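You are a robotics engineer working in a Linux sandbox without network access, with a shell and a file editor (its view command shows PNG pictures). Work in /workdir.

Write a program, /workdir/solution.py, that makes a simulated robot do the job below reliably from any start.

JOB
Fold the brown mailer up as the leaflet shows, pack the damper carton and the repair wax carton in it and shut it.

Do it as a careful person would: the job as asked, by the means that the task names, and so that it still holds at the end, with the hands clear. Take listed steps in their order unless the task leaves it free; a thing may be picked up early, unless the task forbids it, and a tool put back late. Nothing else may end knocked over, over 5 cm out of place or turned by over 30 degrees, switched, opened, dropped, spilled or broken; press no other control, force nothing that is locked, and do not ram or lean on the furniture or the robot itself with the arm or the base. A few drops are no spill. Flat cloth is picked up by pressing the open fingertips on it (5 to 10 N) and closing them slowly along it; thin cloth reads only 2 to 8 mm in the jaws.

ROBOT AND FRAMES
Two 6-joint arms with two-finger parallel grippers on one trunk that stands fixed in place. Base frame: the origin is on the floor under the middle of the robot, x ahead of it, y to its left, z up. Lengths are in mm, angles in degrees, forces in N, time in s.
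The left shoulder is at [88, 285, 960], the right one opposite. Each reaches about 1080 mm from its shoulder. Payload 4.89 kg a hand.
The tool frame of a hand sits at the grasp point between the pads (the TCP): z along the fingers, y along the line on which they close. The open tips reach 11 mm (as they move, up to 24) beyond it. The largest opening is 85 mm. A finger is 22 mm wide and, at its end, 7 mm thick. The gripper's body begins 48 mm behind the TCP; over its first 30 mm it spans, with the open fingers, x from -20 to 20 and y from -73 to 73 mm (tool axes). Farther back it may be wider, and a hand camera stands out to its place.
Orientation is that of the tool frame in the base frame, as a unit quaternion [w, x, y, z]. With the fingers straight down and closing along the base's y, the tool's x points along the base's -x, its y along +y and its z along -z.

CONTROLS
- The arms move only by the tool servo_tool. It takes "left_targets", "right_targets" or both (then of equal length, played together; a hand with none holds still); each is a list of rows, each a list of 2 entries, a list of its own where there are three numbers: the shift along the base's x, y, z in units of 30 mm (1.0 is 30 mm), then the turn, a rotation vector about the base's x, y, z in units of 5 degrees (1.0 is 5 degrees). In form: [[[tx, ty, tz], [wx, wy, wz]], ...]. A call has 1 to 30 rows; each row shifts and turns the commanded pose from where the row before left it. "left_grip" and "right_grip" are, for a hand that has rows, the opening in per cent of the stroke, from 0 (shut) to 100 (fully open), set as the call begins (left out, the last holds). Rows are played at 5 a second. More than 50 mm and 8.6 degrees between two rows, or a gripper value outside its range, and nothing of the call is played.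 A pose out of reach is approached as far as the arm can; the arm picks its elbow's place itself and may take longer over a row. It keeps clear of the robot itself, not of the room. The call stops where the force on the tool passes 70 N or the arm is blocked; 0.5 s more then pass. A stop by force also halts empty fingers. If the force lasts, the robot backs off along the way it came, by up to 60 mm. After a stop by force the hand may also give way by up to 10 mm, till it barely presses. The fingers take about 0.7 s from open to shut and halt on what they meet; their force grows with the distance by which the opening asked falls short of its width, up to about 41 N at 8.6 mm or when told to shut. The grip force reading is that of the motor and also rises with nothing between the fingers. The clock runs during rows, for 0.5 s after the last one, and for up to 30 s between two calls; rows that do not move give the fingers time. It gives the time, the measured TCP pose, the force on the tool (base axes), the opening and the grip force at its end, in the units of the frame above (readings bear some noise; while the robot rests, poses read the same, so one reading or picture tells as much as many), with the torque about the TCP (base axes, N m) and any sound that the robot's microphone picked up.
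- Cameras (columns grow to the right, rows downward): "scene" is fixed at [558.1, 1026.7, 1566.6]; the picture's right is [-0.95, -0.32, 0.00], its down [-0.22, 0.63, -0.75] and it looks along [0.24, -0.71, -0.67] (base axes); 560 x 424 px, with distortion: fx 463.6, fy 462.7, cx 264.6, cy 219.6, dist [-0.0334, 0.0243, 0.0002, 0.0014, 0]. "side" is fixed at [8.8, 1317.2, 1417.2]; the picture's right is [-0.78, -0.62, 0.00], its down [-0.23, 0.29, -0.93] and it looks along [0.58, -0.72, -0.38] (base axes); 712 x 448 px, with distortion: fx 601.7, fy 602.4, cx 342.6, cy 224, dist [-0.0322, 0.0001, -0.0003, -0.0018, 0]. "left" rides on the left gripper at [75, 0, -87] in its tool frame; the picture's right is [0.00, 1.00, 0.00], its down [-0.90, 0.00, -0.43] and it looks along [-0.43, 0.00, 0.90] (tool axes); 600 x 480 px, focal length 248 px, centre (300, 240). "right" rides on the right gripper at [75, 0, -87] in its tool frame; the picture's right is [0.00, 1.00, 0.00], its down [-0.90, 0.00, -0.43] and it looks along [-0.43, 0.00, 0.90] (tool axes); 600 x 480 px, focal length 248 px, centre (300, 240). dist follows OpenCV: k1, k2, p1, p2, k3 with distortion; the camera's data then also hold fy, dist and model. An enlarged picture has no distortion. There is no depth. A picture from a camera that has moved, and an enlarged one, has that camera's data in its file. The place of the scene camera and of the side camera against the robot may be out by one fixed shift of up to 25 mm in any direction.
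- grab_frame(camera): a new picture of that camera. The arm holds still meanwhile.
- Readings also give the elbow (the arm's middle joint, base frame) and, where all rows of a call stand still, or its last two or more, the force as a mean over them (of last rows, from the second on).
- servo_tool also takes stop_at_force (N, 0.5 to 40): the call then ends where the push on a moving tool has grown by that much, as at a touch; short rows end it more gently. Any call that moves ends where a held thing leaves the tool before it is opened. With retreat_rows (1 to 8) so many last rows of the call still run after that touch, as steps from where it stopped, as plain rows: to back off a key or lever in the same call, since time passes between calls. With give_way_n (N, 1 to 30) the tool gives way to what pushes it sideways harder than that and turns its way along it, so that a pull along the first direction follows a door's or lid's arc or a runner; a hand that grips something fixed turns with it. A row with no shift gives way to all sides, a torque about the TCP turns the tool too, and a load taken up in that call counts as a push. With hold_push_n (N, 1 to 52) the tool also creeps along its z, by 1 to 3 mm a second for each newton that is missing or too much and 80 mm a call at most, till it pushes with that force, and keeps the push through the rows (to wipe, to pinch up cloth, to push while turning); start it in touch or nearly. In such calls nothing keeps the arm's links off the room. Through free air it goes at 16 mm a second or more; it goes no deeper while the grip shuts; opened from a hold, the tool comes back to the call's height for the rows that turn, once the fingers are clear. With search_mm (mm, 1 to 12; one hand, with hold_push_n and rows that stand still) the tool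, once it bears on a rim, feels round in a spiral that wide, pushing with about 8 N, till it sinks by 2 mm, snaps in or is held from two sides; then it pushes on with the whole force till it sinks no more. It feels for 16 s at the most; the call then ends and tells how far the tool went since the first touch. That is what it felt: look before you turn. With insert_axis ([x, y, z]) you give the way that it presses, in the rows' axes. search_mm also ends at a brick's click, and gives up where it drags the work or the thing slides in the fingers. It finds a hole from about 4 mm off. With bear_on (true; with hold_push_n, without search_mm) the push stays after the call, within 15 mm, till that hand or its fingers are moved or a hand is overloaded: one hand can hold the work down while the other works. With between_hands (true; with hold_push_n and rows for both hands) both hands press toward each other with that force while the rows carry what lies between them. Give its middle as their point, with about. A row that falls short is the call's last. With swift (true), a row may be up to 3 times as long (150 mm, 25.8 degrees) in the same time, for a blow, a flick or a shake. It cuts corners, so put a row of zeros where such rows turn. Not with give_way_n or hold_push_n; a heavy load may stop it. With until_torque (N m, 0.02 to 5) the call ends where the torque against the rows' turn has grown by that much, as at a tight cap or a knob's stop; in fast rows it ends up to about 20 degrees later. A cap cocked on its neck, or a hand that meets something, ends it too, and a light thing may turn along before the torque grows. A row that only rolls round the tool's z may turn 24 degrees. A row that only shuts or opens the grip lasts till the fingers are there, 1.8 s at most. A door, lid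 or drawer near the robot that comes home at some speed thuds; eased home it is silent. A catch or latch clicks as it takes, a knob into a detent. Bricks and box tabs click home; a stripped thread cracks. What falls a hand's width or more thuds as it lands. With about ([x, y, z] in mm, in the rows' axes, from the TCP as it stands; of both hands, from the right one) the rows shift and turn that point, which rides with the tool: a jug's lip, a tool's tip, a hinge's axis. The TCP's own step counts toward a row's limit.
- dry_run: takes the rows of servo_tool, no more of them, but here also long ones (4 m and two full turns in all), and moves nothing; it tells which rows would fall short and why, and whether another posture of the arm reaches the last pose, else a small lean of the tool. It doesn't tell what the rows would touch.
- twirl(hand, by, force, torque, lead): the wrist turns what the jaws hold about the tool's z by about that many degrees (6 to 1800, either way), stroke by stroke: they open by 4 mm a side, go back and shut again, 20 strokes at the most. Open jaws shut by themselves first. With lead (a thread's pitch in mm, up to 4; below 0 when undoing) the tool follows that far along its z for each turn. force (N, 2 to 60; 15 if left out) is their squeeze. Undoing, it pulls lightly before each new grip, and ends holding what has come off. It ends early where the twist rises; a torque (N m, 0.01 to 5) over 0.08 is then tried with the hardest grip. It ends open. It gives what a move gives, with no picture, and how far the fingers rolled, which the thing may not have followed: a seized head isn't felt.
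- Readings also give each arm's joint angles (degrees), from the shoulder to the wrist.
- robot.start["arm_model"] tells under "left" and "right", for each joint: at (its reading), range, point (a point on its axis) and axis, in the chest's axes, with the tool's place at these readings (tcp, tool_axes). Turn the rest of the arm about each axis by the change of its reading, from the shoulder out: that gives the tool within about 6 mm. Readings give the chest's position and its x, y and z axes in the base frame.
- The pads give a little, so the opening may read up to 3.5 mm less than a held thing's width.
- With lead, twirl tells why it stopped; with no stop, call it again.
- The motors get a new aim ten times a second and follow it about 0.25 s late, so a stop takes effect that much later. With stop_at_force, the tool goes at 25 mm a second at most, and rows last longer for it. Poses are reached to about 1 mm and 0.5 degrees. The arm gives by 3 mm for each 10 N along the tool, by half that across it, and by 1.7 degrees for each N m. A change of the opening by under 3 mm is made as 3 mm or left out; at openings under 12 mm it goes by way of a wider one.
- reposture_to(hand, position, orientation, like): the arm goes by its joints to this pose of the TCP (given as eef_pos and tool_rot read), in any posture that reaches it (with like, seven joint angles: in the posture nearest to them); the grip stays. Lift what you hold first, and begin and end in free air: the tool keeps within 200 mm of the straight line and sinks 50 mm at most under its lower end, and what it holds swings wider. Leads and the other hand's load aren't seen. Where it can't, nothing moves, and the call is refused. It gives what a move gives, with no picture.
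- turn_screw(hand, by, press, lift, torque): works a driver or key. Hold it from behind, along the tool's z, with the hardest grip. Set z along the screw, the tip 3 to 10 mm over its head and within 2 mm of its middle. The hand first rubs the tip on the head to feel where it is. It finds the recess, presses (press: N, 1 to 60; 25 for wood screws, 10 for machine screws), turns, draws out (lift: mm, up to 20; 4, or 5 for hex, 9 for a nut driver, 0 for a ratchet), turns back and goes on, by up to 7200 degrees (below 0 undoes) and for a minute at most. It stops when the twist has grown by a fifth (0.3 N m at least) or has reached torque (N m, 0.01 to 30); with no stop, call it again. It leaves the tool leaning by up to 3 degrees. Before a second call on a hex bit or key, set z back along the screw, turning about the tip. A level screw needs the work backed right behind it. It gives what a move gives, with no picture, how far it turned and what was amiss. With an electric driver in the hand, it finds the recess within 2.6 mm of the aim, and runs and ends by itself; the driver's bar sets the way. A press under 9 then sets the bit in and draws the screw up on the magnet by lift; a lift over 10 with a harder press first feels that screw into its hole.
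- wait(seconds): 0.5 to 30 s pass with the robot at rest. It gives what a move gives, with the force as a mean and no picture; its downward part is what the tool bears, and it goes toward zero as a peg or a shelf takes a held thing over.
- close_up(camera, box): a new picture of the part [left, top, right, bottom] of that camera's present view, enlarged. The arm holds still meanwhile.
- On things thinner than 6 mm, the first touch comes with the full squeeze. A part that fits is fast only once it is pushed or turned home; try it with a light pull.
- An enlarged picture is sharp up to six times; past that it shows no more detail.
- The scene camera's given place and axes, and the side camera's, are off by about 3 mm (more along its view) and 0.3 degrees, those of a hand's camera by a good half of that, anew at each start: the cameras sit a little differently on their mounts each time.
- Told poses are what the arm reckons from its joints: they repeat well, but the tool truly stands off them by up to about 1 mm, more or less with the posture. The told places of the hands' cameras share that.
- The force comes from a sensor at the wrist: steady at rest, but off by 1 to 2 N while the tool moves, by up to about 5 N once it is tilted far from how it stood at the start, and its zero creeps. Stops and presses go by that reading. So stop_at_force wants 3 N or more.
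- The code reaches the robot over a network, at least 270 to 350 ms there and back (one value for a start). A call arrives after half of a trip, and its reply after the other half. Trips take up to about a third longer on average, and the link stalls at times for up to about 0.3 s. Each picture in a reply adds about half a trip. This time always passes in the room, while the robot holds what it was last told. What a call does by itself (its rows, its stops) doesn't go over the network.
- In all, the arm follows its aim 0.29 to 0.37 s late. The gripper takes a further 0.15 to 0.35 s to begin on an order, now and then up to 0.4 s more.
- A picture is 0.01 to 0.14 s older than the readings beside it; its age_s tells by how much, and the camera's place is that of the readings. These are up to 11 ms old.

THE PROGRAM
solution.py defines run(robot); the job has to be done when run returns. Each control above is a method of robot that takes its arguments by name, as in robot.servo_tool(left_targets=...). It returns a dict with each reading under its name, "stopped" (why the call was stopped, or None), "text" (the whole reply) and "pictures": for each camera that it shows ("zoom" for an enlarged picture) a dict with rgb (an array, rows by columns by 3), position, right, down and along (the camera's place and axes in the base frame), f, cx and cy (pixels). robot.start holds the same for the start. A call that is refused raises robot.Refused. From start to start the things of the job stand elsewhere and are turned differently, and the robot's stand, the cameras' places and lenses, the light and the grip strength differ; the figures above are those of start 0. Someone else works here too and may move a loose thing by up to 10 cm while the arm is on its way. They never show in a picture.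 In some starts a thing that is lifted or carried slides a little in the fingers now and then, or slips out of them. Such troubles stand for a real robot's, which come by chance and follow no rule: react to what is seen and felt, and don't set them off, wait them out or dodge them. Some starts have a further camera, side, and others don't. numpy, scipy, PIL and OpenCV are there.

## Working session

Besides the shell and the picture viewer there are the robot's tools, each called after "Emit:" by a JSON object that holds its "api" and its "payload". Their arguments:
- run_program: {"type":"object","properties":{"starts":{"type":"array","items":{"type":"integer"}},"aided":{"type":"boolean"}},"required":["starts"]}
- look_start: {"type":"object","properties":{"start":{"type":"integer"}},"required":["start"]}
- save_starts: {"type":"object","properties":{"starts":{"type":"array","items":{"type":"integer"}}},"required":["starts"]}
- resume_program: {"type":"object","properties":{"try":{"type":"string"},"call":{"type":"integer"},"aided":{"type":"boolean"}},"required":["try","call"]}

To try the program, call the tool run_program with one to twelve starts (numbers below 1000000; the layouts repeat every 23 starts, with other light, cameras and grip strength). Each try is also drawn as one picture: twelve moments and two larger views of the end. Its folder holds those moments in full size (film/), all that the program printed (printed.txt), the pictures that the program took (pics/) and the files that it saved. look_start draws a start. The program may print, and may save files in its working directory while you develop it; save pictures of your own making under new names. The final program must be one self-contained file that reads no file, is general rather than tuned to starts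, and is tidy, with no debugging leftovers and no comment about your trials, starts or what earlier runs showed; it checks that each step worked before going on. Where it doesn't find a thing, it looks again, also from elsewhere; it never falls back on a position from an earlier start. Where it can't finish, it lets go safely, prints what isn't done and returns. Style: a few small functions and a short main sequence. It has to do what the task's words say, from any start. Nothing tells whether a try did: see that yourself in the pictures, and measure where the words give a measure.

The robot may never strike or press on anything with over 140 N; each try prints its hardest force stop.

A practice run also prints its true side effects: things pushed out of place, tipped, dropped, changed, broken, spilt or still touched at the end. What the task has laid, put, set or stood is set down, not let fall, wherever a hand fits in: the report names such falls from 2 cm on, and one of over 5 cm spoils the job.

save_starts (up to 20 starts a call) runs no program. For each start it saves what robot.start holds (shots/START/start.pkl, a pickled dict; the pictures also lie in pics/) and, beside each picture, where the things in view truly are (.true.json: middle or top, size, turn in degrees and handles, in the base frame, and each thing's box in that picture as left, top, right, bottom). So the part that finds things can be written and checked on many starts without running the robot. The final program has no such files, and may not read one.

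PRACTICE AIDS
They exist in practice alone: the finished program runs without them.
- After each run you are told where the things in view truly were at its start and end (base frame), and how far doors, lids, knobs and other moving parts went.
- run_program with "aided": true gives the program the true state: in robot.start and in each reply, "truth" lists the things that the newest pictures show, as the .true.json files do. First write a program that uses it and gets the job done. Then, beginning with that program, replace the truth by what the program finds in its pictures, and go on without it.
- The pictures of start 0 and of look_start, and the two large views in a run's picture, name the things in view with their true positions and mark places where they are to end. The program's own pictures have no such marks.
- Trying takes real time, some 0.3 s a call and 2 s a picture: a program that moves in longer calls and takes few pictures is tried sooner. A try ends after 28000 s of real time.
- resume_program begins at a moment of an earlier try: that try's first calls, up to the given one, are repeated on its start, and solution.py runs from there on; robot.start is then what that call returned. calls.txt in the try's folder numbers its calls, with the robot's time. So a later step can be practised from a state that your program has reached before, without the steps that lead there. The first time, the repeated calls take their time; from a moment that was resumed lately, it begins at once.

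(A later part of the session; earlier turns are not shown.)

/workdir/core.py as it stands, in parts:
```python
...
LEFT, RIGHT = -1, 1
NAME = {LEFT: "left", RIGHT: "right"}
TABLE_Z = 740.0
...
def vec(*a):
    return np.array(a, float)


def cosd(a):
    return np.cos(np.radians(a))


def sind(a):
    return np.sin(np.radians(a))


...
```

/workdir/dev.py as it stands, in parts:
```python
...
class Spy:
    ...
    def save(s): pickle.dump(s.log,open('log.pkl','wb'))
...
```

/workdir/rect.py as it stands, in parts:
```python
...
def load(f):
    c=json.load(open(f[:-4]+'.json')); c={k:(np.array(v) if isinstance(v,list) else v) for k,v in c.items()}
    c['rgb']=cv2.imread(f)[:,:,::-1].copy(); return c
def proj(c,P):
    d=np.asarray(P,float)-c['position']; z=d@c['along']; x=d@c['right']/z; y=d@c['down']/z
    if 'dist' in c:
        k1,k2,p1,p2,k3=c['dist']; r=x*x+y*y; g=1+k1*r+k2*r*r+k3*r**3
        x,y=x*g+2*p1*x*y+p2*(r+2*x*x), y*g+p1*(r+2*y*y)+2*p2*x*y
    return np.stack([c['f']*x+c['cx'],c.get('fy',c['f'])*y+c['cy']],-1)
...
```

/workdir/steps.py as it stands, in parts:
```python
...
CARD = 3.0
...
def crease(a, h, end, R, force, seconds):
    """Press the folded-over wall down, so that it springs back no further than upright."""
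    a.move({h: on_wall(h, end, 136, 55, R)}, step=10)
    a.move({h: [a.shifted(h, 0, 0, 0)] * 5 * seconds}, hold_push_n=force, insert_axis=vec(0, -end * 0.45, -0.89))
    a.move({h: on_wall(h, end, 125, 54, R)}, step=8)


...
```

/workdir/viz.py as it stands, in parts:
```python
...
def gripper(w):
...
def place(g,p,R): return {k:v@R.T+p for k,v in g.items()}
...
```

```bash
cd /workdir; cat viz.py; cat mont.py; cat e2.py; ls shots/0 shots/0/pics; cat shots/0/pics/*left.true.json | head -c 3500; nproc; free -g
```

```text
"""offline kinematics, clearances and drawing (development only)"""
import numpy as np, cv2, pickle
from scipy.spatial import ConvexHull
from scipy.spatial.transform import Rotation as Rot
from scipy.optimize import nnls
AM=pickle.load(open('/workdir/shots/0/start.pkl','rb'))['arm_model']
J=[0,1,3,4,5,6]
def fk(h,q):
    m=AM[h]; R=np.eye(3); t=np.zeros(3); pts=[]; axs=[]
    for j,qq in zip(J,q):
        p=np.array(m['point'][j])+[0,0,960]; a=np.array(m['axis'][j]); a/=np.linalg.norm(a)
        pts.append(R@p+t); axs.append(R@a)
        Q=Rot.from_rotvec(a*np.radians(qq-m['at'][j])).as_matrix()
        t=R@(p-Q@p)+t; R=R@Q
    return R@(np.array(m['tcp'])+[0,0,960])+t, R@np.array(m['tool_axes']).T, np.array(pts), np.array(axs)
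def q0(h): return np.array(AM[h]['at'])[J]
def ik(h,p,R,q):
    q=np.array(q,float); lo,hi=np.array(AM[h]['range'])[J].T
    for _ in range(60):
        t,M,P,X=fk(h,q); e=np.r_[p-t,300*Rot.from_matrix(R@M.T).as_rotvec()]
        if np.linalg.norm(e)<.3: break
        Jm=np.r_[np.cross(X,t-P).T,300*X.T]
        d=np.degrees(Jm.T@np.linalg.solve(Jm@Jm.T+100*np.eye(6),e)); q=np.clip(q+d*min(1,10/abs(d).max()),lo,hi)
    return q,np.linalg.norm(e)
def cyl(a,b,r,n=12):
    d=(b-a)/np.linalg.norm(b-a); x=np.cross(d,[.3,.5,.8]); x/=np.linalg.norm(x); y=np.cross(d,x)
    c=np.array([x*np.cos(t)+y*np.sin(t) for t in np.arange(n)*2*np.pi/n])*r
    return np.r_[a+c,b+c]
def arm(h,q):
    t,M,P,X=fk(h,q); z=M[:,2]; e=P[2]-X[1]*((P[2]-P[1])@X[1]); c=t-242*z
    u=lambda v:v/np.linalg.norm(v); a=u(P[4]-P[3]); b=u(c-P[4])
    return {'upper':cyl(P[1],e,55),'elbow':cyl(e-u(P[2]-e)*60,P[2]+u(P[2]-e)*50,60),'fore':cyl(P[2],P[3],44),'w1':cyl(P[3]-a*55,P[4],42),'w2':cyl(P[4]-b*55,c,42),'w3':cyl(c-55*z,t-135*z,42)}
def tipz(w): return np.sqrt(57.5**2-(w/2-5.7)**2)-33
def prism(yz,hx): return np.array([[s*hx,y,z] for y,z in yz for s in(-1,1)],float)
def gripper(w):
    T=tipz(w); g={}; a=w/2; k=1-w/85; dy,dz=62-6.5*k,-87.6+23.8*k
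    for s,n in((1,'+'),(-1,'-')):
        f=lambda L:[(s*y,z) for y,z in L]
        g['pad'+n]=prism(f([(a,T),(a+7.3,T),(a+7.3,T-37.5),(a,T-37.5)]),11)
        g['fol'+n]=prism(f([(a+7,T-6),(a+11,T-6),(a+13,T-9),(a+14,T-38),(a+14,T-50),(a+2,T-48),(a+2,T-37)]),7.5)
        g['lnk'+n]=prism(f([(a+13,T-41),(a+2,T-46),(8,-80),(19,-80)]),19.5)
        g['cpl'+n]=prism(f([(a+23,T-45),(a+30.5,T-48),(dy+6,dz),(dy,dz-7),(31,-90),(a+15,T-54)]),13.5)
    g['base']=cyl(np.array([0,0,-138.]),np.array([0,0,-85.]),39); g['palm']=prism([(-38,-90),(38,-90),(25,-60),(-25,-60)],19)
    c=np.array([75,0,-87.]); al=np.array([-.43,0,.9]); dn=np.array([-.9,0,-.43])
    g['cam']=np.array([c+al*i+dn*j+[0,k,0] for i in(0,-26) for j in(-13,13) for k in(-14,14)])
    g['blk']=np.array([[x,y,z] for x in(-38,-57) for y in(-14,14) for z in(-78,-112)],float)
    g['stalk']=cyl(np.array([35,0,-112.]),c-al*14,6,6)
    return g
def place(g,p,R): return {k:v@R.T+p for k,v in g.items()}
EAR=[(0,2.5),(49,2.5),(52,6),(52,44.5),(27,58.5),(0,60.5)]
WING=[(0,2),(10,4),(18,7.5),(27,14),(36,23),(45,35),(53,48),(53,83),(0,102)]
def mailer(a):
    """a: dict of hinge angles by the truth's names; parts in the mailer frame"""
    out={}
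    def T(p=(0,0,0),ax='x',d=0):
        m=np.eye(4); m[:3,:3]=Rot.from_euler(ax,d,degrees=True).as_matrix(); m[:3,3]=p; return m
    def add(n,m,poly): out[n]=(np.array([[x,y,z,1] for x,y in poly for z in(-1.5,1.5)])@m.T)[:,:3]
    rc=lambda x0,x1,y0,y1:[(x0,y0),(x1,y0),(x1,y1),(x0,y1)]
    F=T((0,0,1.5)); add('floor',F,rc(-93,93,-56.5,56.5)); g=lambda n:a.get(n,0)
    W={}
    for n,e,H in(('front',-1,62),('back',1,63.3)):
        W[n]=m=F@T((0,e*56.5,0),'x',e*g(n+' wall')); add(n+' wall',m,rc(-90,90,0,e*H))
        for s,sn in((1,'right'),(-1,'left')):
            nm=f'{sn} {n} ear'; add(nm,m@T((s*90,0,0),'y',-s*g(nm)),[(s*x,e*y) for x,y in EAR])
    L=W['back']@T((0,63.3,0),'x',g('lid')); add('lid',L,rc(-82,82,0,108.5))
    add('tuck flap',L@T((0,108.5,0),'x',g('tuck flap')),[(-77,0),(77,0),(77,38),(72,50),(58,56.5),(-58,56.5),(-72,50),(-77,38)])
    for s,sn in((1,'right'),(-1,'left')):
        add(sn+' lid wing',L@T((s*82,0,0),'y',-s*g(sn+' lid wing')),[(s*x,y) for x,y in WING])
        m=F@T((s*93,0,0),'y',-s*g(sn+' outer wall')); add(sn+' outer wall',m,rc(0,s*63,-57.5,57.5))
        m=m@T((s*63,0,0),'y',-s*g(sn+' wall top')); add(sn+' wall top',m,rc(0,s*6.4,-53.5,53.5))
        m=m@T((s*6.4,0,0),'y',-s*g(sn+' inner wall')); add(sn+' inner wall',m,[(0,-53.5),(s*60,-51),(s*60,51),(0,53.5)])
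    return out
def dist(A,B):
    ca,cb=A.mean(0),B.mean(0); d=np.linalg.norm(ca-cb)-np.linalg.norm(A-ca,axis=1).max()-np.linalg.norm(B-cb,axis=1).max()
    if d>60: return d
    M=np.r_[np.c_[(A-ca).T,-(B-ca).T],[1e4*(np.arange(len(A)+len(B))<len(A)),1e4*(np.arange(len(A)+len(B))>=len(A))]]
    return nnls(M,np.array([0,0,0,1e4,1e4]),maxiter=500)[1]
def near(G,H,lim):
    return sorted((round(d,1),a,b) for a in G for b in H for d in [dist(G[a],H[b])] if d<lim)
def draw(groups,az,el,centre,span,size=(500,420)):
    a,e=np.radians([az,el]); f=-np.array([np.cos(a)*np.cos(e),np.sin(a)*np.cos(e),np.sin(e)]); r=np.array([-np.sin(a),np.cos(a),0]); d=np.cross(f,r)
    W,H=size; s=W/span; im=np.full((H,W,3),250,np.uint8); Z=np.full((H,W),1e9); ID=np.zeros((H,W),int); k=0
    for parts,col in groups:
        for P in parts.values():
            Q=(P-centre)@np.c_[r,d,f]*s+[W/2,H/2,0]; k+=1
            x0,y0=np.clip(np.floor(Q[:,:2].min(0)),0,[W,H]).astype(int); x1,y1=np.clip(np.ceil(Q[:,:2].max(0))+1,0,[W,H]).astype(int)
            if x1<=x0 or y1<=y0: continue
            E=np.unique(ConvexHull(Q).equations.round(6),axis=0); X,Y=np.meshgrid(np.arange(x0,x1),np.arange(y0,y1))
            lo=np.full(X.shape,-1e9); hi=-lo.copy(); sh=np.zeros(X.shape)
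            for n in E:
                nz=n[2] if abs(n[2])>1e-6 else 1e-6; t=-(n[0]*X+n[1]*Y+n[3])/nz
                if nz<0: m=t>lo; lo[m]=t[m]; sh[m]=.62+.38*(-.35*n[0]-.55*n[1]-.75*n[2])
                else: hi=np.minimum(hi,t)
            m=(lo<=hi)&(lo<Z[y0:y1,x0:x1]); Z[y0:y1,x0:x1][m]=lo[m]; ID[y0:y1,x0:x1][m]=k
            im[y0:y1,x0:x1][m]=np.clip(sh[m][:,None]*np.array(col),0,255)
    im[:-1,:-1][(ID[1:,:-1]!=ID[:-1,:-1])|(ID[:-1,1:]!=ID[:-1,:-1])]=30
    return im
def label(im,t): cv2.putText(im,str(t),(4,16),0,.5,(0,0,200),1,cv2.LINE_AA); return im
def sheet(ims,nc,f='m.png'):
    ims=list(ims)+[ims[0]*0+255]*(-len(ims)%nc); cv2.imwrite(f,np.vstack([np.hstack(ims[i:i+nc]) for i in range(0,len(ims),nc)]))
BROWN=(110,180,230); LC=(230,170,130); RC=(140,210,140)
import sys
from PIL import Image
out=sys.argv[1]; nc=int(sys.argv[2]); w=int(sys.argv[3]); fs=sys.argv[4:]
ims=[Image.open(f).convert('RGB') for f in fs]
ims=[i.resize((w,int(i.height*w/i.width)),Image.LANCZOS) for i in ims]
h=max(i.height for i in ims)
W=Image.new('RGB',(w*nc,h*((len(ims)+nc-1)//nc)))
for k,i in enumerate(ims): W.paste(i,(w*(k%nc),h*(k//nc)))
W.save(out)
from rect import *
import pickle
ims=[]
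for s in range(23):
    d=pickle.load(open(f'shots/{s}/start.pkl','rb')); out=[]
    for n,c in d['pictures'].items():
        c={k:(np.array(v) if isinstance(v,list) else v) for k,v in c.items()}
        im=rect(c,(0,0),0,(480,760),(-300,500),1,740).astype(float)
        b=(im[...,2]-im[...,0])/(im.sum(-1)+30)
        g=cv2.GaussianBlur(b,(0,0),1.2); e=(g[:,4:]-g[:,:-4])*((im.sum(-1)[:,4:]>0)&(im.sum(-1)[:,:-4]>0))*(g[:,4:]>.05)
        p=np.clip(e,0,.1).sum(0)[:170]; out.append('%s %d (%.0f)'%(n,482+p.argmax(),p.max()))
    print(s,out)
shots/0:
pics
start.pkl

shots/0/pics:
000_left.json
000_left.png
000_left.true.json
000_right.json
000_right.png
000_right.true.json
000_scene.json
000_scene.png
000_scene.true.json
000_side.json
000_side.png
000_side.true.json
{"time_s": 0.0, "things": [{"name": "brown mailer", "centre": [696.0, 297.0, 741.0], "size": [186.0, 113.0, 3.0], "yaw": -98.0, "tilt": 0, "foot_top_z": [740.0, 743.0], "box": [205, 244, 312, 308]}, {"name": "damper carton", "centre": [871.0, -158.0, 761.0], "size": [95.0, 48.0, 19.0], "yaw": 136.0, "tilt": 0, "foot_top_z": [752.0, 771.0], "box": [19, 334, 67, 373]}, {"name": "brown mailer inside", "top": [700.0, 296.0, 743.0], "size": [142.0, 86.0], "yaw": -98.0}, {"name": "repair wax carton", "centre": [816.0, -216.0, 760.0], "size": [105.0, 36.0, 17.0], "yaw": 136.0, "tilt": 0, "foot_top_z": [752.0, 769.0], "box": [0, 313, 24, 355]}, {"name": "brown mailer front wall", "centre": [610.0, 310.0, 741.0], "moves": "turns", "axis": [0.14, 0.99, 0.0], "pivot": [641.0, 305.0, 741.0], "now": 0.0, "shut_open": [90.0, 0.0], "box": [206, 211, 317, 258]}, {"name": "brown mailer left front ear", "centre": [627.0, 423.0, 741.0], "handles": [[634.0, 442.0, 741.0]], "moves": "turns", "axis": [0.99, -0.14, 0.0], "pivot": [622.0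, 399.0, 741.0], "now": -0.0, "shut_open": [90.0, 0.0], "box": [310, 226, 345, 260]}, {"name": "brown mailer right front ear", "centre": [594.0, 196.0, 741.0], "handles": [[595.0, 176.0, 741.0]], "moves": "turns", "axis": [-0.99, 0.14, 0.0], "pivot": [596.0, 221.0, 741.0], "now": -0.0, "shut_open": [90.0, 0.0], "box": [174, 211, 207, 244]}, {"name": "brown mailer left outer wall", "centre": [714.0, 421.0, 741.0], "moves": "turns", "axis": [0.99, -0.14, 0.0], "pivot": [710.0, 389.0, 741.0], "now": -0.0, "shut_open": [90.0, 0.0], "box": [303, 258, 347, 312]}, {"name": "brown mailer left wall top", "centre": [720.0, 455.0, 741.0], "moves": "turns", "axis": [0.99, -0.14, 0.0], "pivot": [719.0, 452.0, 741.0], "now": 0.0, "shut_open": [90.0, 0.0], "box": [334, 264, 350, 311]}, {"name": "brown mailer left inner wall", "centre": [724.0, 489.0, 741.0], "handles": [[728.0, 512.0, 741.0]], "moves": "turns", "axis": [0.99, -0.14, 0.0], "pivot": [720.0, 458.0, 741.0], "now": 0.0, "shut_open": [90.0, 0.0], "box": [338, 264, 382, 313]}, {"name": "brown mailer right outer wall", "centre": [678.0, 173.0, 741.0], "moves": "turns", "axis": [-0.99, 0.14, 0.0], "pivot": [683.0, 205.0, 741.0], "now": -0.0, "shut_open": [90.0, 0.0], "box": [167, 239, 206, 295]}, {"name": "brown mailer back wall", "centre": [784.0, 284.0, 741.0], "moves": "turns", "axis": [-0.14, -0.99, 0.0], "pivot": [752.0, 289.0, 741.0], "now": -0.0, "shut_open": [90.0, 0.0], "box": [212, 298, 301, 332]}, {"name": "brown mailer right wall top", "centre": [673.0, 139.0, 741.0], "moves": "turns", "axis": [-0.99, 0.14, 0.0], "pivot": [674.0, 142.0, 741.0], "now": 0.0, "shut_open": [90.0, 0.0], "box": [164, 241, 172, 292]}, {"name": "brown mailer left back ear", "centre": [799.0, 398.0, 741.0], "handles": [[798.0, 418.0, 741.0]],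 "moves": "turns", "axis": [0.99, -0.14, 0.0], "pivot": [797.0, 373.0, 741.0], "now": 0.0, "shut_open": [90.0, 0.0], "box": [297, 309, 326, 332]}, {"name": "brown mailer right inner wall", "centre": [668.0, 105.0, 741.0], "handles": [[665.0, 82.0, 741.0]], "moves": "turns", "axis": [-0.99, 0.14, 0.0], "pivot": [673.0, 136.0, 741.0], "now": 0.0, "shut_open": [90.0, 0.0], "box": [126, 238, 169, 292]}, {"name": "brown mailer right back ear", "centre": [766.0, 171.0, 741.0], "handles": [[759.0, 152.0, 741.0]], "moves": "turns", "axis": [-0.99, 0.14, 0.0], "pivot": [771.0, 195.0, 741.0], "now": 0.0, "shut_open": [90.0, 0.0]}]}2
               total        used        free      shared  buff/cache   available
Mem:               3           0           3           0           0           3
Swap:              0           0           0
```

View /workdir/start0/pics/000_scene.png

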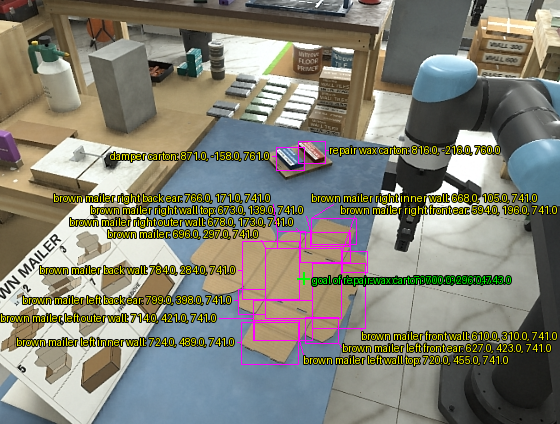

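```bash
cd /workdir; python3 mont.py m.png 4 400 $(for s in 1 2 5 7 10 13 17 19 22 27 33 38; do echo shots/$s/pics/000_left.png; done); python3 mont.py m2.png 4 400 $(for s in 1 2 5 7 10 13 17 19 22 27 33 38; do echo shots/$s/pics/000_scene.png; done)
```

```text
(no output)
```

View /workdir/m.png

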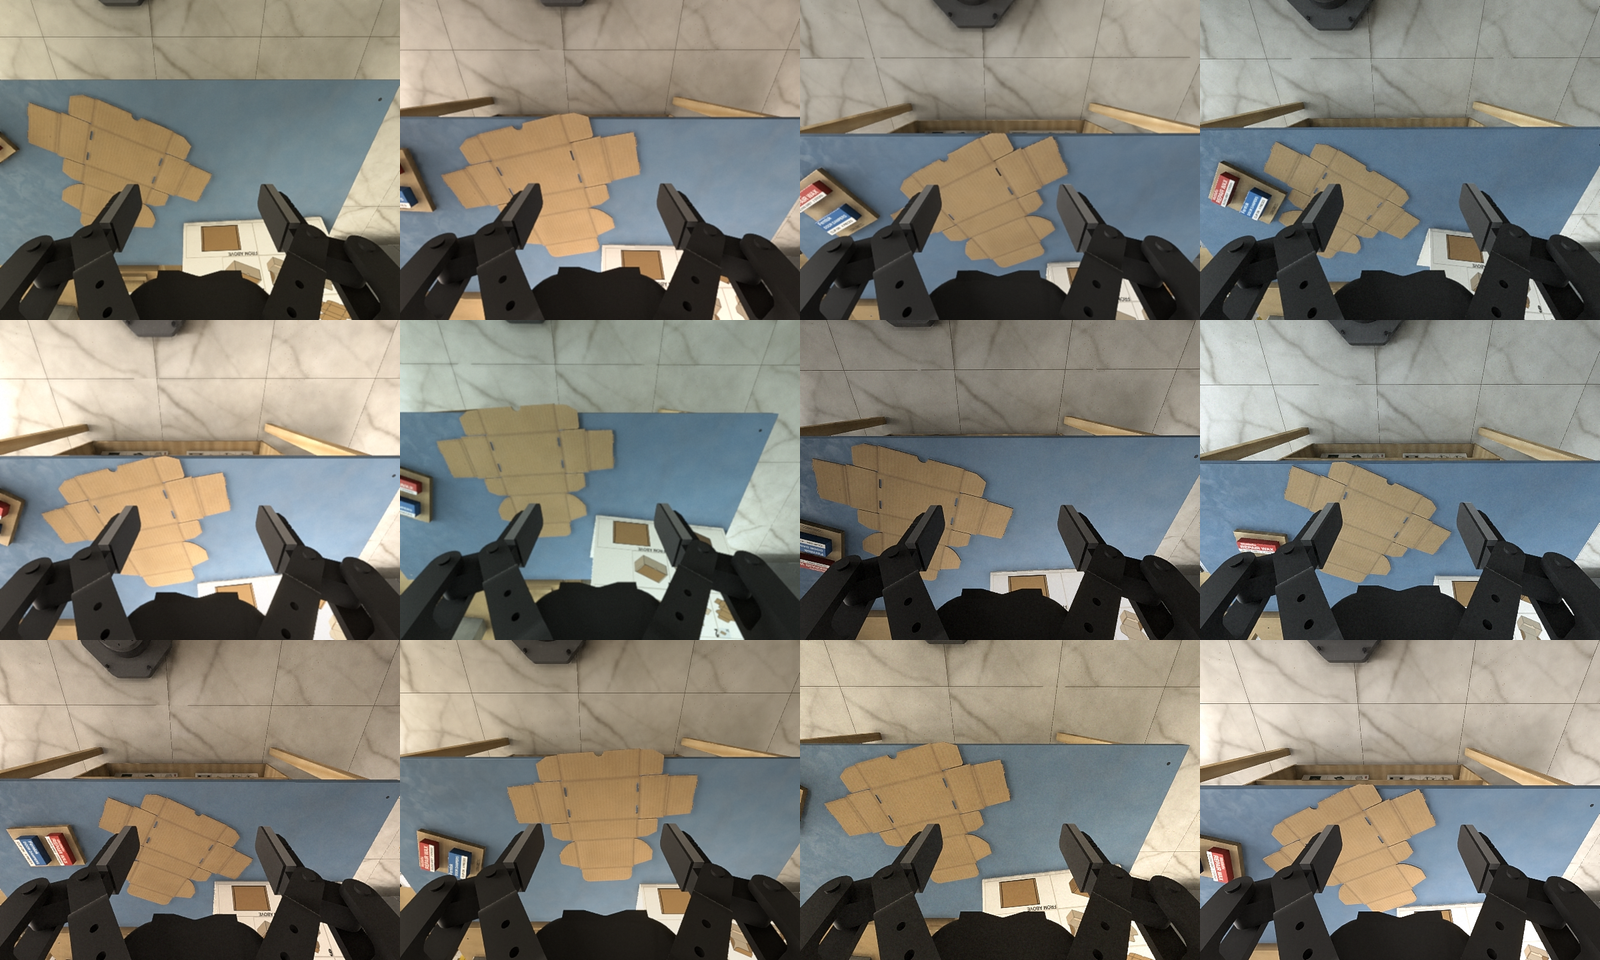

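View /workdir/m2.png

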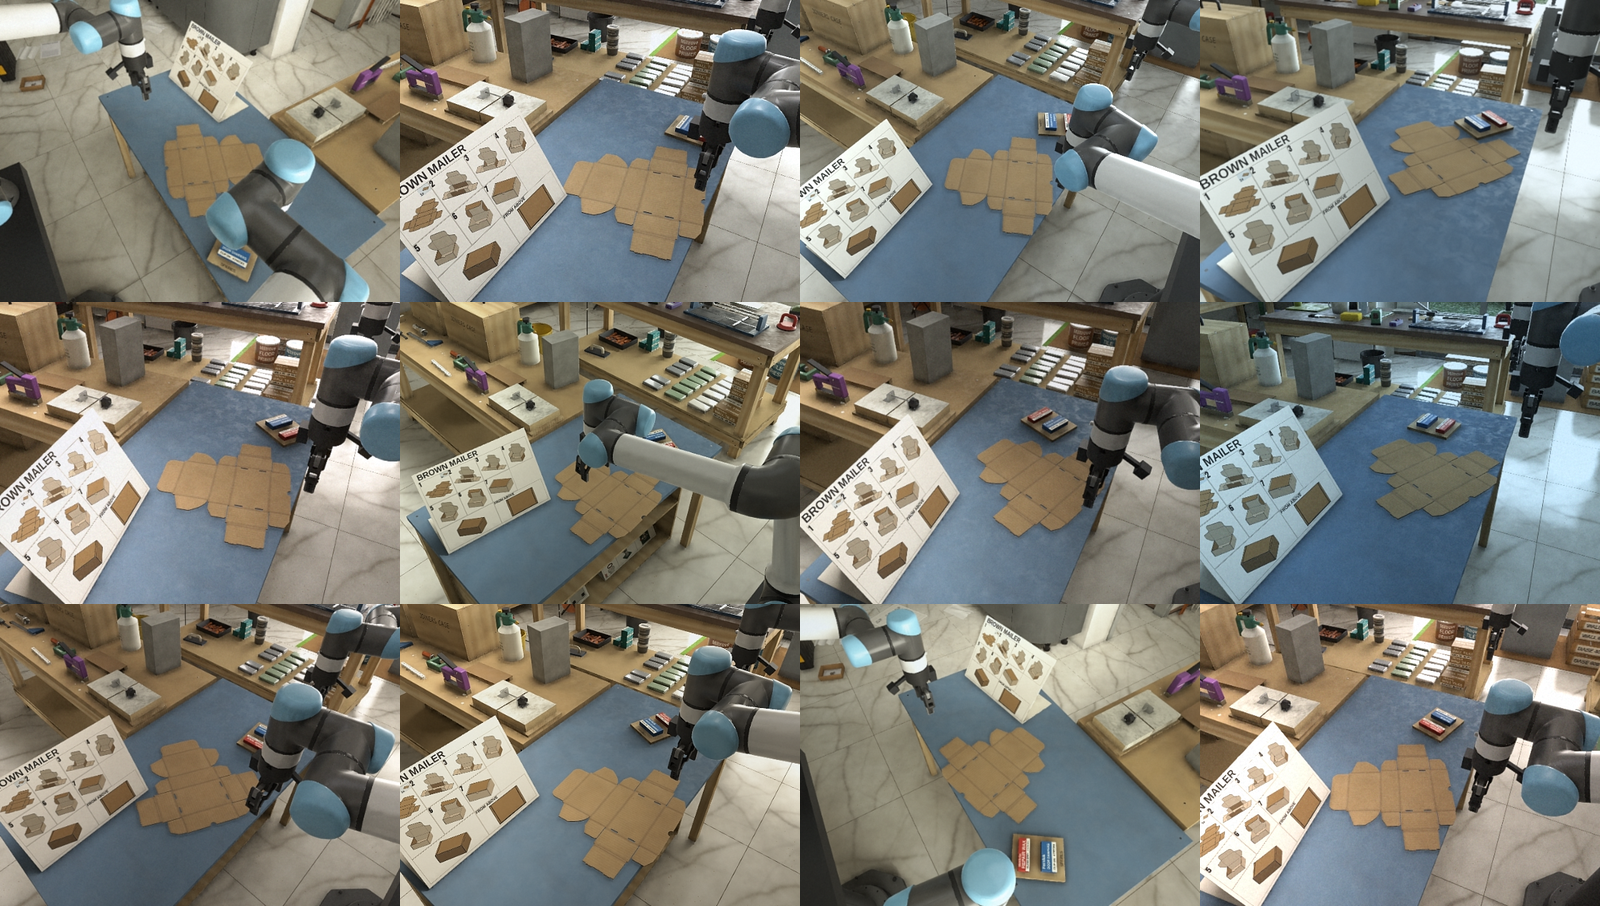

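```bash
cd /workdir; ls runs/042*/pics | head; cat runs/042*/pics/*zoom.json | head -c 600; echo; python3 - <<'E'
from PIL import Image; import glob
for f in glob.glob('runs/04[0-2]*/pics/*.png')[:6]: print(f,Image.open(f).size)
import pickle
d=pickle.load(open('shots/5/start.pkl','rb')); print(d.keys()); print({k:(v if k!='rgb' else v.shape) for k,v in d['pictures']['left'].items()})
import numpy as np
print([ (round(pickle.load(open(f'shots/{s}/start.pkl','rb'))['pictures']['left']['f']),pickle.load(open(f'shots/{s}/start.pkl','rb'))['pictures']['left']['rgb'].shape[1]) for s in range(40)])
print(d['arm_model']['left']['range'])
ims=[]
for s in (5,7,19,22,27,12):
    im=Image.open(f'shots/{s}/pics/000_left.png').crop((0,200,160,370)).resize((400,425),Image.BICUBIC); ims.append(im)
W=Image.new('RGB',(1200,850))
for k,i in enumerate(ims): W.paste(i,(400*(k%3),425*(k//3)))
W.save('m.png')
E
```

```text
189_zoom.json
189_zoom.png
190_scene.json
190_scene.png
191_zoom.json
191_zoom.png
200_zoom.json
200_zoom.png
204_zoom.json
204_zoom.png
{"position": [156.7, -559.4, 1702.6], "right": [0.7892, -0.6141, 0.0], "down": [-0.3953, -0.508, -0.7653], "along": [0.47, 0.604, -0.6436], "f": 1348.9, "cx": 375.9, "cy": 134.9, "age_s": 0.092}{"position": [156.7, -559.4, 1702.6], "right": [0.7892, -0.6141, 0.0], "down": [-0.3953, -0.508, -0.7653], "along": [0.47, 0.604, -0.6436], "f": 1341.1, "cx": 374.1, "cy": 136.6, "age_s": 0.059}{"position": [156.7, -559.4, 1702.6], "right": [0.7892, -0.6141, 0.0], "down": [-0.3953, -0.508, -0.7653], "along": [0.47, 0.604, -0.6436], "f": 1341.1, "cx": 374.1, "cy": 136.6, "age_s": 0.091}{"position": [156.
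runs/041_start9/pics/154_scene.png (560, 424)
runs/041_start9/pics/188_zoom.png (560, 420)
runs/041_start9/pics/165_zoom.png (560, 420)
runs/041_start9/pics/153_zoom.png (560, 420)
runs/041_start9/pics/155_zoom.png (560, 420)
runs/041_start9/pics/168_zoom.png (560, 420)
dict_keys(['stopped', 'text', 'time', 'left_eef_pos', 'left_tool_rot', 'left_force', 'left_moment', 'left_width', 'left_grasp_force', 'left_joint angles', 'left_elbow', 'right_eef_pos', 'right_tool_rot', 'right_force', 'right_moment', 'right_width', 'right_grasp_force', 'right_joint angles', 'right_elbow', 'chest position', 'chest axes', 'pictures', 'arm_model'])
{'position': array([ 472.1,  124.9, 1069.3]), 'right': array([0.0021, 1.    , 0.0011]), 'down': array([ 0.9029, -0.0024,  0.4299]), 'along': array([ 4.299e-01,  1.000e-04, -9.029e-01]), 'f': 248.0, 'cx': 300.0, 'cy': 240.0, 'age_s': 0.081, 'rgb': (480, 600, 3)}
[(248, 600), (248, 600), (248, 600), (248, 600), (248, 600), (248, 600), (248, 600), (248, 600), (248, 600), (248, 600), (248, 600), (248, 600), (248, 600), (248, 600), (248, 600), (248, 600), (248, 600), (248, 600), (248, 600), (248, 600), (248, 600), (248, 600), (248, 600), (248, 600), (248, 600), (248, 600), (248, 600), (248, 600), (248, 600), (248, 600), (248, 600), (248, 600), (248, 600), (248, 600), (248, 600), (248, 600), (248, 600), (248, 600), (248, 600), (248, 600)]
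[[-170.0, 170.0], [-95.0, 112.0], [0.0, 0.0], [2.0, 164.0], [-66.0, 273.0], [-170.0, 170.0], [-175.0, 175.0]]
```

View /workdir/m.png

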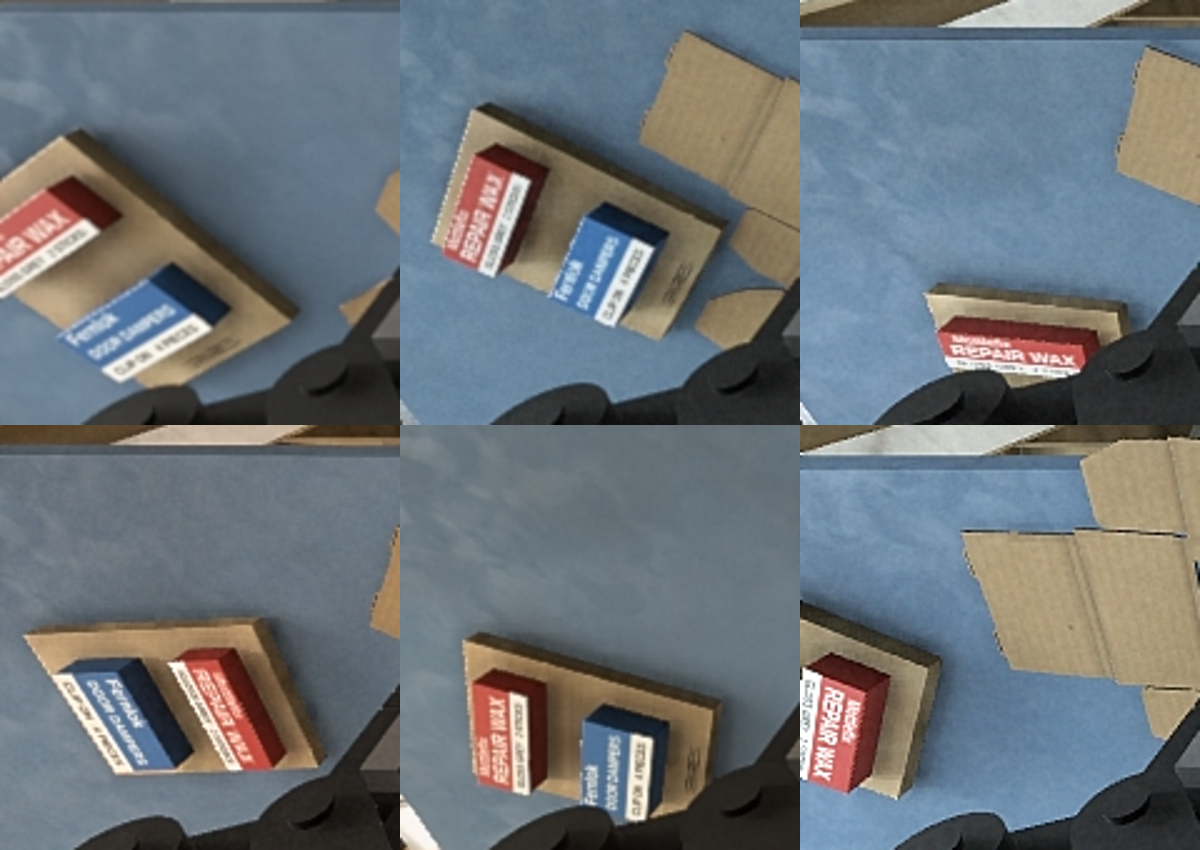

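```bash
cd /workdir; cat > /tmp/col.py <<'E'
import sys; sys.path.insert(0,'/workdir')
from rect import *
import pickle
def at(c,P):
    p=proj(c,P); H,W=c['rgb'].shape[:2]; ok=(p[:,0]>2)&(p[:,0]<W-2)&(p[:,1]>2)&(p[:,1]<H-2)
    v=c['rgb'][p[ok,1].astype(int),p[ok,0].astype(int)].astype(float)+4; return v[v.max(1)>60]
def ch(v): return np.log(v[:,0]/v[:,2]),np.log(v[:,1]/np.sqrt(v[:,0]*v[:,2]))
for s in range(0,40,2):
    c=load(f'shots/{s}/pics/000_left.png'); T={t['name']:t for t in json.load(open(f'shots/{s}/pics/000_left.true.json'))['things']}
    m=T['brown mailer']; a=np.radians(m['yaw']); U=np.array([np.cos(a),np.sin(a),0]); V=np.array([-U[1],U[0],0])
    g=np.random.rand(2000,2)-.5
    card=at(c,m['centre']+g[:,:1]*400*U+g[:,1:]*100*V)
    tab=at(c,np.c_[640+(g[:,0]+.5)*300,250+g[:,1]*700,np.full(2000,740)]); tab=tab[ch(tab)[0]<np.median(ch(card)[0])-.7]
    fl=c['rgb'][30:100].reshape(-1,3).astype(float)+4
    fg=c['rgb'][430:470,240:360].reshape(-1,3).astype(float).mean(0)[None]+4
    q=lambda v:'%5.2f %5.2f %5.2f|%5.2f'%(*np.percentile(ch(v)[0],[5,50,95]),np.median(ch(v)[1]))
    print(s,'card',q(card),'V%3.0f'%np.median(card[:,0]),' tab',q(tab),' floor',q(fl),' grip %.2f V%.0f'%(ch(fg)[0][0],fg.max()))
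E
python3 /tmp/col.py
```

```text
0 card  0.36  0.40  0.42| 0.07 V183  tab -0.39 -0.37 -0.34| 0.03  floor  0.01  0.04  0.06| 0.03  grip 0.03 V29
2 card  0.48  0.56  0.58| 0.06 V194  tab -0.24 -0.21 -0.18| 0.01  floor  0.18  0.19  0.22| 0.01  grip 0.23 V34
4 card  0.60  0.63  0.67| 0.10 V158  tab -0.20 -0.17 -0.13| 0.04  floor  0.21  0.24  0.28| 0.05  grip 0.28 V31
6 card  0.43  0.45  0.47| 0.07 V171  tab -0.35 -0.32 -0.30| 0.03  floor -0.06  0.09  0.11| 0.03  grip 0.09 V30
8 card  0.54  0.57  0.60| 0.07 V178  tab -0.24 -0.21 -0.18| 0.02  floor  0.17  0.19  0.22| 0.02  grip 0.22 V36
10 card  0.14  0.52  0.54| 0.05 V222  tab -0.24 -0.21 -0.19| 0.01  floor  0.14  0.17  0.18| 0.02  grip 0.21 V39
12 card  0.26  0.34  0.38| 0.07 V169  tab -0.47 -0.43 -0.38| 0.03  floor -0.04 -0.02  0.00| 0.02  grip -0.05 V34
14 card  0.09  0.51  0.53| 0.07 V137  tab -0.32 -0.29 -0.26| 0.02  floor  0.09  0.11  0.15| 0.02  grip 0.14 V23
16 card  0.10  0.48  0.50| 0.07 V217  tab -0.30 -0.27 -0.24| 0.03  floor  0.11  0.12  0.15| 0.03  grip 0.13 V38
18 card  0.48  0.51  0.54| 0.06 V192  tab -0.29 -0.27 -0.23| 0.01  floor  0.11  0.13  0.16| 0.01  grip 0.16 V39
20 card  0.41  0.44  0.47| 0.08 V175  tab -0.36 -0.32 -0.29| 0.04  floor -0.36 -0.06  0.11| 0.04  grip 0.06 V31
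22 card  0.51  0.61  0.64| 0.06 V172  tab -0.22 -0.19 -0.14| 0.01  floor  0.19  0.22  0.27| 0.02  grip 0.23 V34
24 card  0.43  0.52  0.55| 0.08 V190  tab -0.28 -0.25 -0.21| 0.04  floor  0.13  0.15  0.17| 0.04  grip 0.15 V38
26 card  0.49  0.54  0.57| 0.10 V195  tab -0.27 -0.24 -0.20| 0.05  floor  0.14  0.16  0.18| 0.05  grip 0.17 V43
28 card  0.36  0.39  0.42| 0.06 V187  tab -0.41 -0.38 -0.35| 0.02  floor  0.01  0.02  0.04| 0.02  grip -0.01 V40
30 card  0.37  0.44  0.46| 0.08 V185  tab -0.38 -0.35 -0.31| 0.04  floor  0.05  0.07  0.09| 0.04  grip 0.05 V36
32 card  0.52  0.58  0.61| 0.07 V141  tab -0.26 -0.23 -0.19| 0.02  floor  0.16  0.18  0.22| 0.03  grip 0.19 V29
34 card  0.14  0.55  0.58| 0.09 V167  tab -0.27 -0.23 -0.19| 0.04  floor  0.14  0.16  0.19| 0.04  grip 0.19 V34
36 card  0.49  0.53  0.55| 0.08 V199  tab -0.26 -0.24 -0.20| 0.04  floor  0.13  0.15  0.18| 0.04  grip 0.19 V38
38 card  0.09  0.50  0.53| 0.06 V195  tab -0.30 -0.27 -0.24| 0.01  floor  0.11  0.12  0.15| 0.01  grip 0.14 V39
```

```bash
cd /workdir
cat > sight.py <<'E'


# The shape of things. A state is a dict of x, y, yaw and, for the mailer, the angle of each crease.
def band(half, length, end=None):
    return [(-half, 0), (half, 0), (end or half, length), (-(end or half), length)]


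EAR = [(2.5, 0), (2.5, 49), (6, 52), (44.5, 52), (58.5, 27), (60.5, 0)]
WING = [(2, 0), (4, 10), (7.5, 18), (14, 27), (23, 36), (35, 45), (48, 53), (83, 53), (102, 0)]
FLAP = [(-77, 0), (77, 0), (77, 38), (72, 50), (58, 56.5), (-58, 56.5), (-72, 50), (-77, 38)]
# name: parent, a point of the crease on the parent, the way it leaves the parent, outline (along the crease, away from it)
PANELS = {"floor": ("table", (0, -56.5), 0, band(93, 113)), "front": ("floor", (0, 0), 180, band(90, 62)),
          "back": ("floor", (0, 113), 0, band(90, 63.3)), "lid": ("back", (0, 63.3), 0, band(82, 108.5)),
          "flap": ("lid", (0, 108.5), 0, FLAP)}
for side in NAME:
    PANELS.update({
        ("front ear", side): ("front", (-side * 90, 0), side * 90, [(side * a, b) for a, b in EAR]),
        ("back ear", side): ("back", (side * 90, 0), -side * 90, [(-side * a, b) for a, b in EAR]),
        ("wing", side): ("lid", (side * 82, 0), -side * 90, [(-side * a, b) for a, b in WING]),
        ("outer", side): ("floor", (side * 93, 56.5), -side * 90, band(57.5, 63)),
        ("top", side): (("outer", side), (0, 63), 0, band(53.5, 6.4)),
        ("inner", side): (("top", side), (0, 6.4), 0, band(53.5, 60, 51)),
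        ("front tab", side): (("inner", side), (side * 30, 60), 0, band(11, 3)),
        ("back tab", side): (("inner", side), (-side * 30, 60), 0, band(11, 3))})


def placing(point, yaw, fold=0):
    c, s, cf, sf = cosd(yaw), sind(yaw), cosd(fold), sind(fold)
    return np.array([[c, -s * cf, s * sf, point[0]], [s, c * cf, -c * sf, point[1]], [0, sf, cf, point[2]], [0, 0, 0, 1]])


def slab(frame, outline, thickness):
    return np.array([(a, b, z * thickness, 1) for a, b in outline for z in (-0.5, 0.5)]) @ frame[:3].T


def mailer_solids(state):
    frames = {"table": placing((state["x"], state["y"], TABLE_Z + CARD / 2), state["yaw"])}
    for name, (parent, point, way, _) in PANELS.items():
        frames[name] = frames[parent] @ placing((*point, 0), way, state.get(name, 0))
    return [slab(frames[name], panel[3], CARD) for name, panel in PANELS.items()]


def carton_solids(state):
    length, width, height = state["size"]
    frame = placing((state["x"], state["y"], TABLE_Z + state["foot"] + height / 2), state["yaw"])
    return [slab(frame, [(a, b - width / 2) for a, b in band(length / 2, width)], height)]


def colour_cast(picture):
    """The camera's tint, read off the black body of its own gripper."""
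    return np.log(picture["rgb"][430:470, 240:360].mean((0, 1)) + 4.0)


class View:
    """A hand camera's picture, sorted into kinds of colour: 1 is of that kind, -1 is not, 0 is not known."""

    def __init__(self, picture, hand, cast):
        self.hand, self.position = hand, np.array(picture["position"])
        self.axes = np.array([picture[k] for k in ("right", "down", "along")])
        self.f, self.centre = picture["f"], vec(picture["cx"], picture["cy"]) - 0.5
        rgb = cv2.GaussianBlur(picture["rgb"].astype(np.float32), (0, 0), 0.8)
        r, g, b = np.moveaxis(np.log(rgb + 4) - cast + cast.mean(), 2, 0)
        warm, red = r - b, r + b - 2 * g
        self.hue = np.dstack([warm, red]).astype(np.float32)
        card, table = (warm > 0.17) & (red < 0.2), (warm < -0.2) & (warm > -0.7)
        light = rgb.max(2) / np.median(rgb.max(2)[card | table])
        known = light > np.where(np.hypot(warm, red) < 0.25, 0.55, 0.2)
        white = ~card & ~table & (light > 1.1)
        kinds = {"card": card, "table": table, "red": red > 0.35, "blue": warm < -0.7}
        kinds.update({"red and white": kinds["red"] | white, "blue and white": kinds["blue"] | white})
        self.kind = {k: ((2 * v - 1) * known).astype(np.float32) for k, v in kinds.items()}

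    def project(self, points, state):
        """Pixels of these points; the state also tells how the camera is off its told place."""
        off = np.array([state.get((self.hand, k), 0) for k in range(6)])
        q = (points - self.position) @ self.axes.T
        q = q + off[:3] + np.cross(np.radians(off[3:]), q)
        return self.centre + self.f * q[..., :2] / np.maximum(q[..., 2:], 1)

    def cover(self, solids, state):
        return fill([self.project(s, state) for s in solids], self.hue.shape[:2])


def fill(polygons, shape):
    mask = np.zeros(shape, np.float32)
    for p in polygons:
        cv2.fillConvexPoly(mask, cv2.convexHull(np.int32(np.clip(p, -5000, 5000) * 16)), 1, shift=4)
    return mask


def sample(image, pixels):
    return cv2.remap(image, pixels.astype(np.float32), None, cv2.INTER_LINEAR)


def outline(view, solids, state, gap):
    """Points on the thing's outline in a view: corners i and j, the share t between them, the outward normal."""
    found, first = [], 0
    for solid in solids:
        p = view.project(solid, state)
        hull = cv2.convexHull(np.float32(p), returnPoints=False)[:, 0]
        for i, j in zip(hull, np.roll(hull, -1)):
            d = p[j] - p[i]
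            n = min(int(np.linalg.norm(d) / gap), 200)
            normal = vec(d[1], -d[0]) / (np.linalg.norm(d) + 1e-9)
            found += [(first + i, first + j, t, *normal, *(p[i] + t * d)) for t in (np.arange(n) + 0.5) / max(n, 1)]
        first += len(p)
    found = np.array(found).reshape(-1, 7)
    beyond = found[:, None, 5:] + found[:, None, 3:5] * vec(2.5, 5)[:, None]
    found = found[sample(view.cover(solids, state), beyond).max(1) < 0.5]
    return found[:, 0].astype(int), found[:, 1].astype(int), found[:, 2:3], found[:, 3:5], found[:, 5:]


def edges(view, kind, points, normals, reach):
    """How far along each normal the kind of colour ends (nan where it doesn't), and whether that can be seen."""
    along = np.arange(-reach - 4, reach + 5.0)
    pixels = points[:, None] + normals[:, None] * along[:, None]
    sort, hue = sample(view.kind[kind], pixels), sample(view.hue, pixels)
    step = np.linalg.norm(hue[:, 2:-6] + hue[:, 3:-5] - hue[:, 5:-3] - hue[:, 6:-2], axis=2)
    ends = (sort[:, :-8] + sort[:, 1:-7] > 0.9) & (sort[:, 7:-1] + sort[:, 8:] < -0.9)
    best = np.argmax(step * ends / (1 + (along[4:-4] / reach) ** 2), axis=1)
    rows, k = np.arange(len(best)), np.clip(best, 1, 2 * reach - 1)
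    a, b, c = step[rows, k - 1], step[rows, k], step[rows, k + 1]
    offset = k - reach + np.clip((c - a) / 2 / np.maximum(2 * b - a - c, 1e-3), -1, 1)
    return np.where(ends[rows, best], offset, np.nan), np.abs(sort[:, [reach, -reach - 1]]).min(1) > 0.5


def fit(views, solids, kind, state, spread):
    """Adjust the entries named in spread till the outline lies on the edges; also gives the share of it that does."""
    state, guess, names = dict(state), state, list(spread)
    weight = 1 / np.array([spread[k] for k in names] + [1.0])
    for reach in (12, 12, 8, 5, 3, 3, 2):
        nudged = [state] + [{**state, k: state.get(k, 0) + 0.2} for k in names]
        shapes = [solids(s) for s in nudged]
        A, b, hits = [np.diag(weight)], [np.array([guess.get(k, 0) - state.get(k, 0) for k in names] + [0]) * weight], []
        for view in views:
            scale = view.f / np.linalg.norm(shapes[0][0].mean(0) - view.position)
            i, j, t, normals, points = outline(view, shapes[0], state, 3 * scale)
            offset, seen = edges(view, kind, points, normals, int(reach * scale) + 2)
            corners = np.array([view.project(np.vstack(shape), s) for shape, s in zip(shapes, nudged)])
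            moves = (corners[1:] - corners[0]) / 0.2 / scale
            slopes = np.c_[((moves[:, i] * (1 - t) + moves[:, j] * t) * normals).sum(2).T, np.ones(len(t))]
            miss = np.nan_to_num(offset / scale, nan=1e6)
            w = 0.7 / np.sqrt(1 + (3 * miss / reach) ** 2) * (miss < 1e6)
            A, b = A + [slopes * w[:, None]], b + [miss * w]
            hits += list(np.abs(miss[seen]) < 2)
        change = np.linalg.lstsq(np.vstack(A), np.concatenate(b), rcond=None)[0]
        state.update({k: state.get(k, 0) + d for k, d in zip(names, change)})
    return state, sum(hits) / (len(hits) + 5)


CELL = 4.0
GRID = np.dstack(np.meshgrid(np.arange(350, 1300, CELL), np.arange(-700, 800, CELL)))


def plan_view(view, kind, state, height=0):
    """A kind of colour as it lies on a level plane, over the cells of GRID."""
    return sample(view.kind[kind], view.project(np.dstack([GRID, np.full(GRID.shape[:2], TABLE_Z + height)]), state))


def search(view, solids, kind, state, yaws, height=0):
    """The place and yaw at which the thing best matches this kind of colour, anywhere in the view."""
    seen, best = plan_view(view, kind, state, height), []
    for yaw in yaws:
        rays = [s - view.position for s in solids({**state, "yaw": yaw})]
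        flat = [view.position[:2] + d[:, :2] * (TABLE_Z + height - view.position[2]) / d[:, 2:] for d in rays]
        mask = fill([(p - (state["x"], state["y"])) / CELL + 80 for p in flat], (161, 161))
        score = cv2.filter2D(seen, -1, mask - 0.85 * cv2.blur(mask, (11, 11)), borderType=cv2.BORDER_CONSTANT)
        best.append((score.max(), *GRID.reshape(-1, 2)[score.argmax()], yaw))
    return {**state, **dict(zip(("x", "y", "yaw"), max(best)[1:]))}


def scan(views, state, crease):
    """The angle of a crease at which the mailer covers most card and least else; in doubt, the one expected."""
    def score(angle):
        solids = mailer_solids({**state, crease: angle})
        area = sum((v.cover(solids, state) * v.kind["card"]).sum() * (400 / v.f) ** 2 for v in views)
        return area - 2 * abs(angle - state.get(crease, 0))
    return max(state.get(crease, 0) + np.arange(-120, 61, 4), key=score)
E
cat > /tmp/v1.py <<'E'
import pickle,json,time,sys
exec(open('/workdir/core.py').read()+"\nCARD=3.0\n"+open('/workdir/sight.py').read())
E=[]
for s in range(40):
    d=pickle.load(open(f'/workdir/shots/{s}/start.pkl','rb')); p=d['pictures']['left']
    T={t['name']:t for t in json.load(open(f'/workdir/shots/{s}/pics/000_left.true.json'))['things']}; m=T['brown mailer']
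    t0=time.time(); v=View(p,LEFT,colour_cast(p))
    g=search(v,mailer_solids,'card',dict(x=750,y=150,yaw=0),range(-180,180,5)); t1=time.time()
    st,q=fit([v],mailer_solids,'card',g,dict(x=30,y=30,yaw=10))
    e=(st['x']-m['centre'][0],st['y']-m['centre'][1],st['yaw']-m['yaw']); E.append(e)
    print(s,'%.1f %.1f %.1f q%.2f'%(*e,q),end=' | ')
print('\nt',t1-t0,time.time()-t1,np.mean(E,0),np.std(E,0))
E
python3 /tmp/v1.py
```

```text
0 -0.1 -0.1 -0.1 q0.83 | 1 1.0 1.4 -0.2 q0.84 | 2 -1.3 0.6 0.3 q0.90 | 3 -2.1 1.0 -0.0 q0.92 | 4 -0.8 -3.4 -0.2 q0.89 | 5 -1.3 -1.1 -0.5 q0.92 | 6 0.8 1.8 -0.4 q0.94 | 7 -2.1 0.5 0.9 q0.87 | 8 -0.7 4.0 0.3 q0.85 | 9 -1.1 -1.6 0.3 q0.94 | 10 -0.1 0.6 -0.0 q0.88 | 11 -3.4 1.3 -0.2 q0.93 | 12 1.8 3.1 -0.4 q0.79 | 13 -0.5 -1.4 -0.4 q0.88 | 14 1.2 -1.2 -0.4 q0.82 | 15 1.3 2.0 0.4 q0.85 | 16 1.7 -2.6 -0.3 q0.83 | 17 0.2 4.3 0.4 q0.94 | 18 0.1 1.2 0.1 q0.71 | 19 1.2 2.4 0.2 q0.89 | 20 -0.3 1.1 0.5 q0.89 | 21 -6.3 -1.1 -0.1 q0.70 | 22 -0.1 -0.8 0.4 q0.80 | 23 -5.1 2.5 -0.7 q0.86 | 24 0.6 3.9 -0.0 q0.93 | 25 -2.0 -0.5 0.3 q0.85 | 26 -2.5 -2.2 0.2 q0.89 | 27 -4.7 2.8 -0.2 q0.90 | 28 -1.2 2.1 -0.4 q0.89 | 29 -2.0 2.1 -0.1 q0.95 | 30 0.0 0.4 0.8 q0.58 | 31 -0.1 4.2 0.2 q0.94 | 32 -3.5 -2.1 0.2 q0.60 | 33 -2.7 -0.6 0.0 q0.75 | 34 1.1 -0.7 -0.0 q0.87 | 35 0.2 -1.2 -0.2 q0.60 | 36 -1.2 0.4 -0.2 q0.86 | 37 -3.5 -0.1 -0.5 q0.85 | 38 -2.0 -1.5 0.3 q0.82 | 39 -0.9 -1.9 -0.5 q0.93 | 
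t 0.4324052333831787 0.0962378978729248 [-1.00938362  0.48516397 -0.0040525 ] [1.88516293 1.9890719  0.35952911]
```

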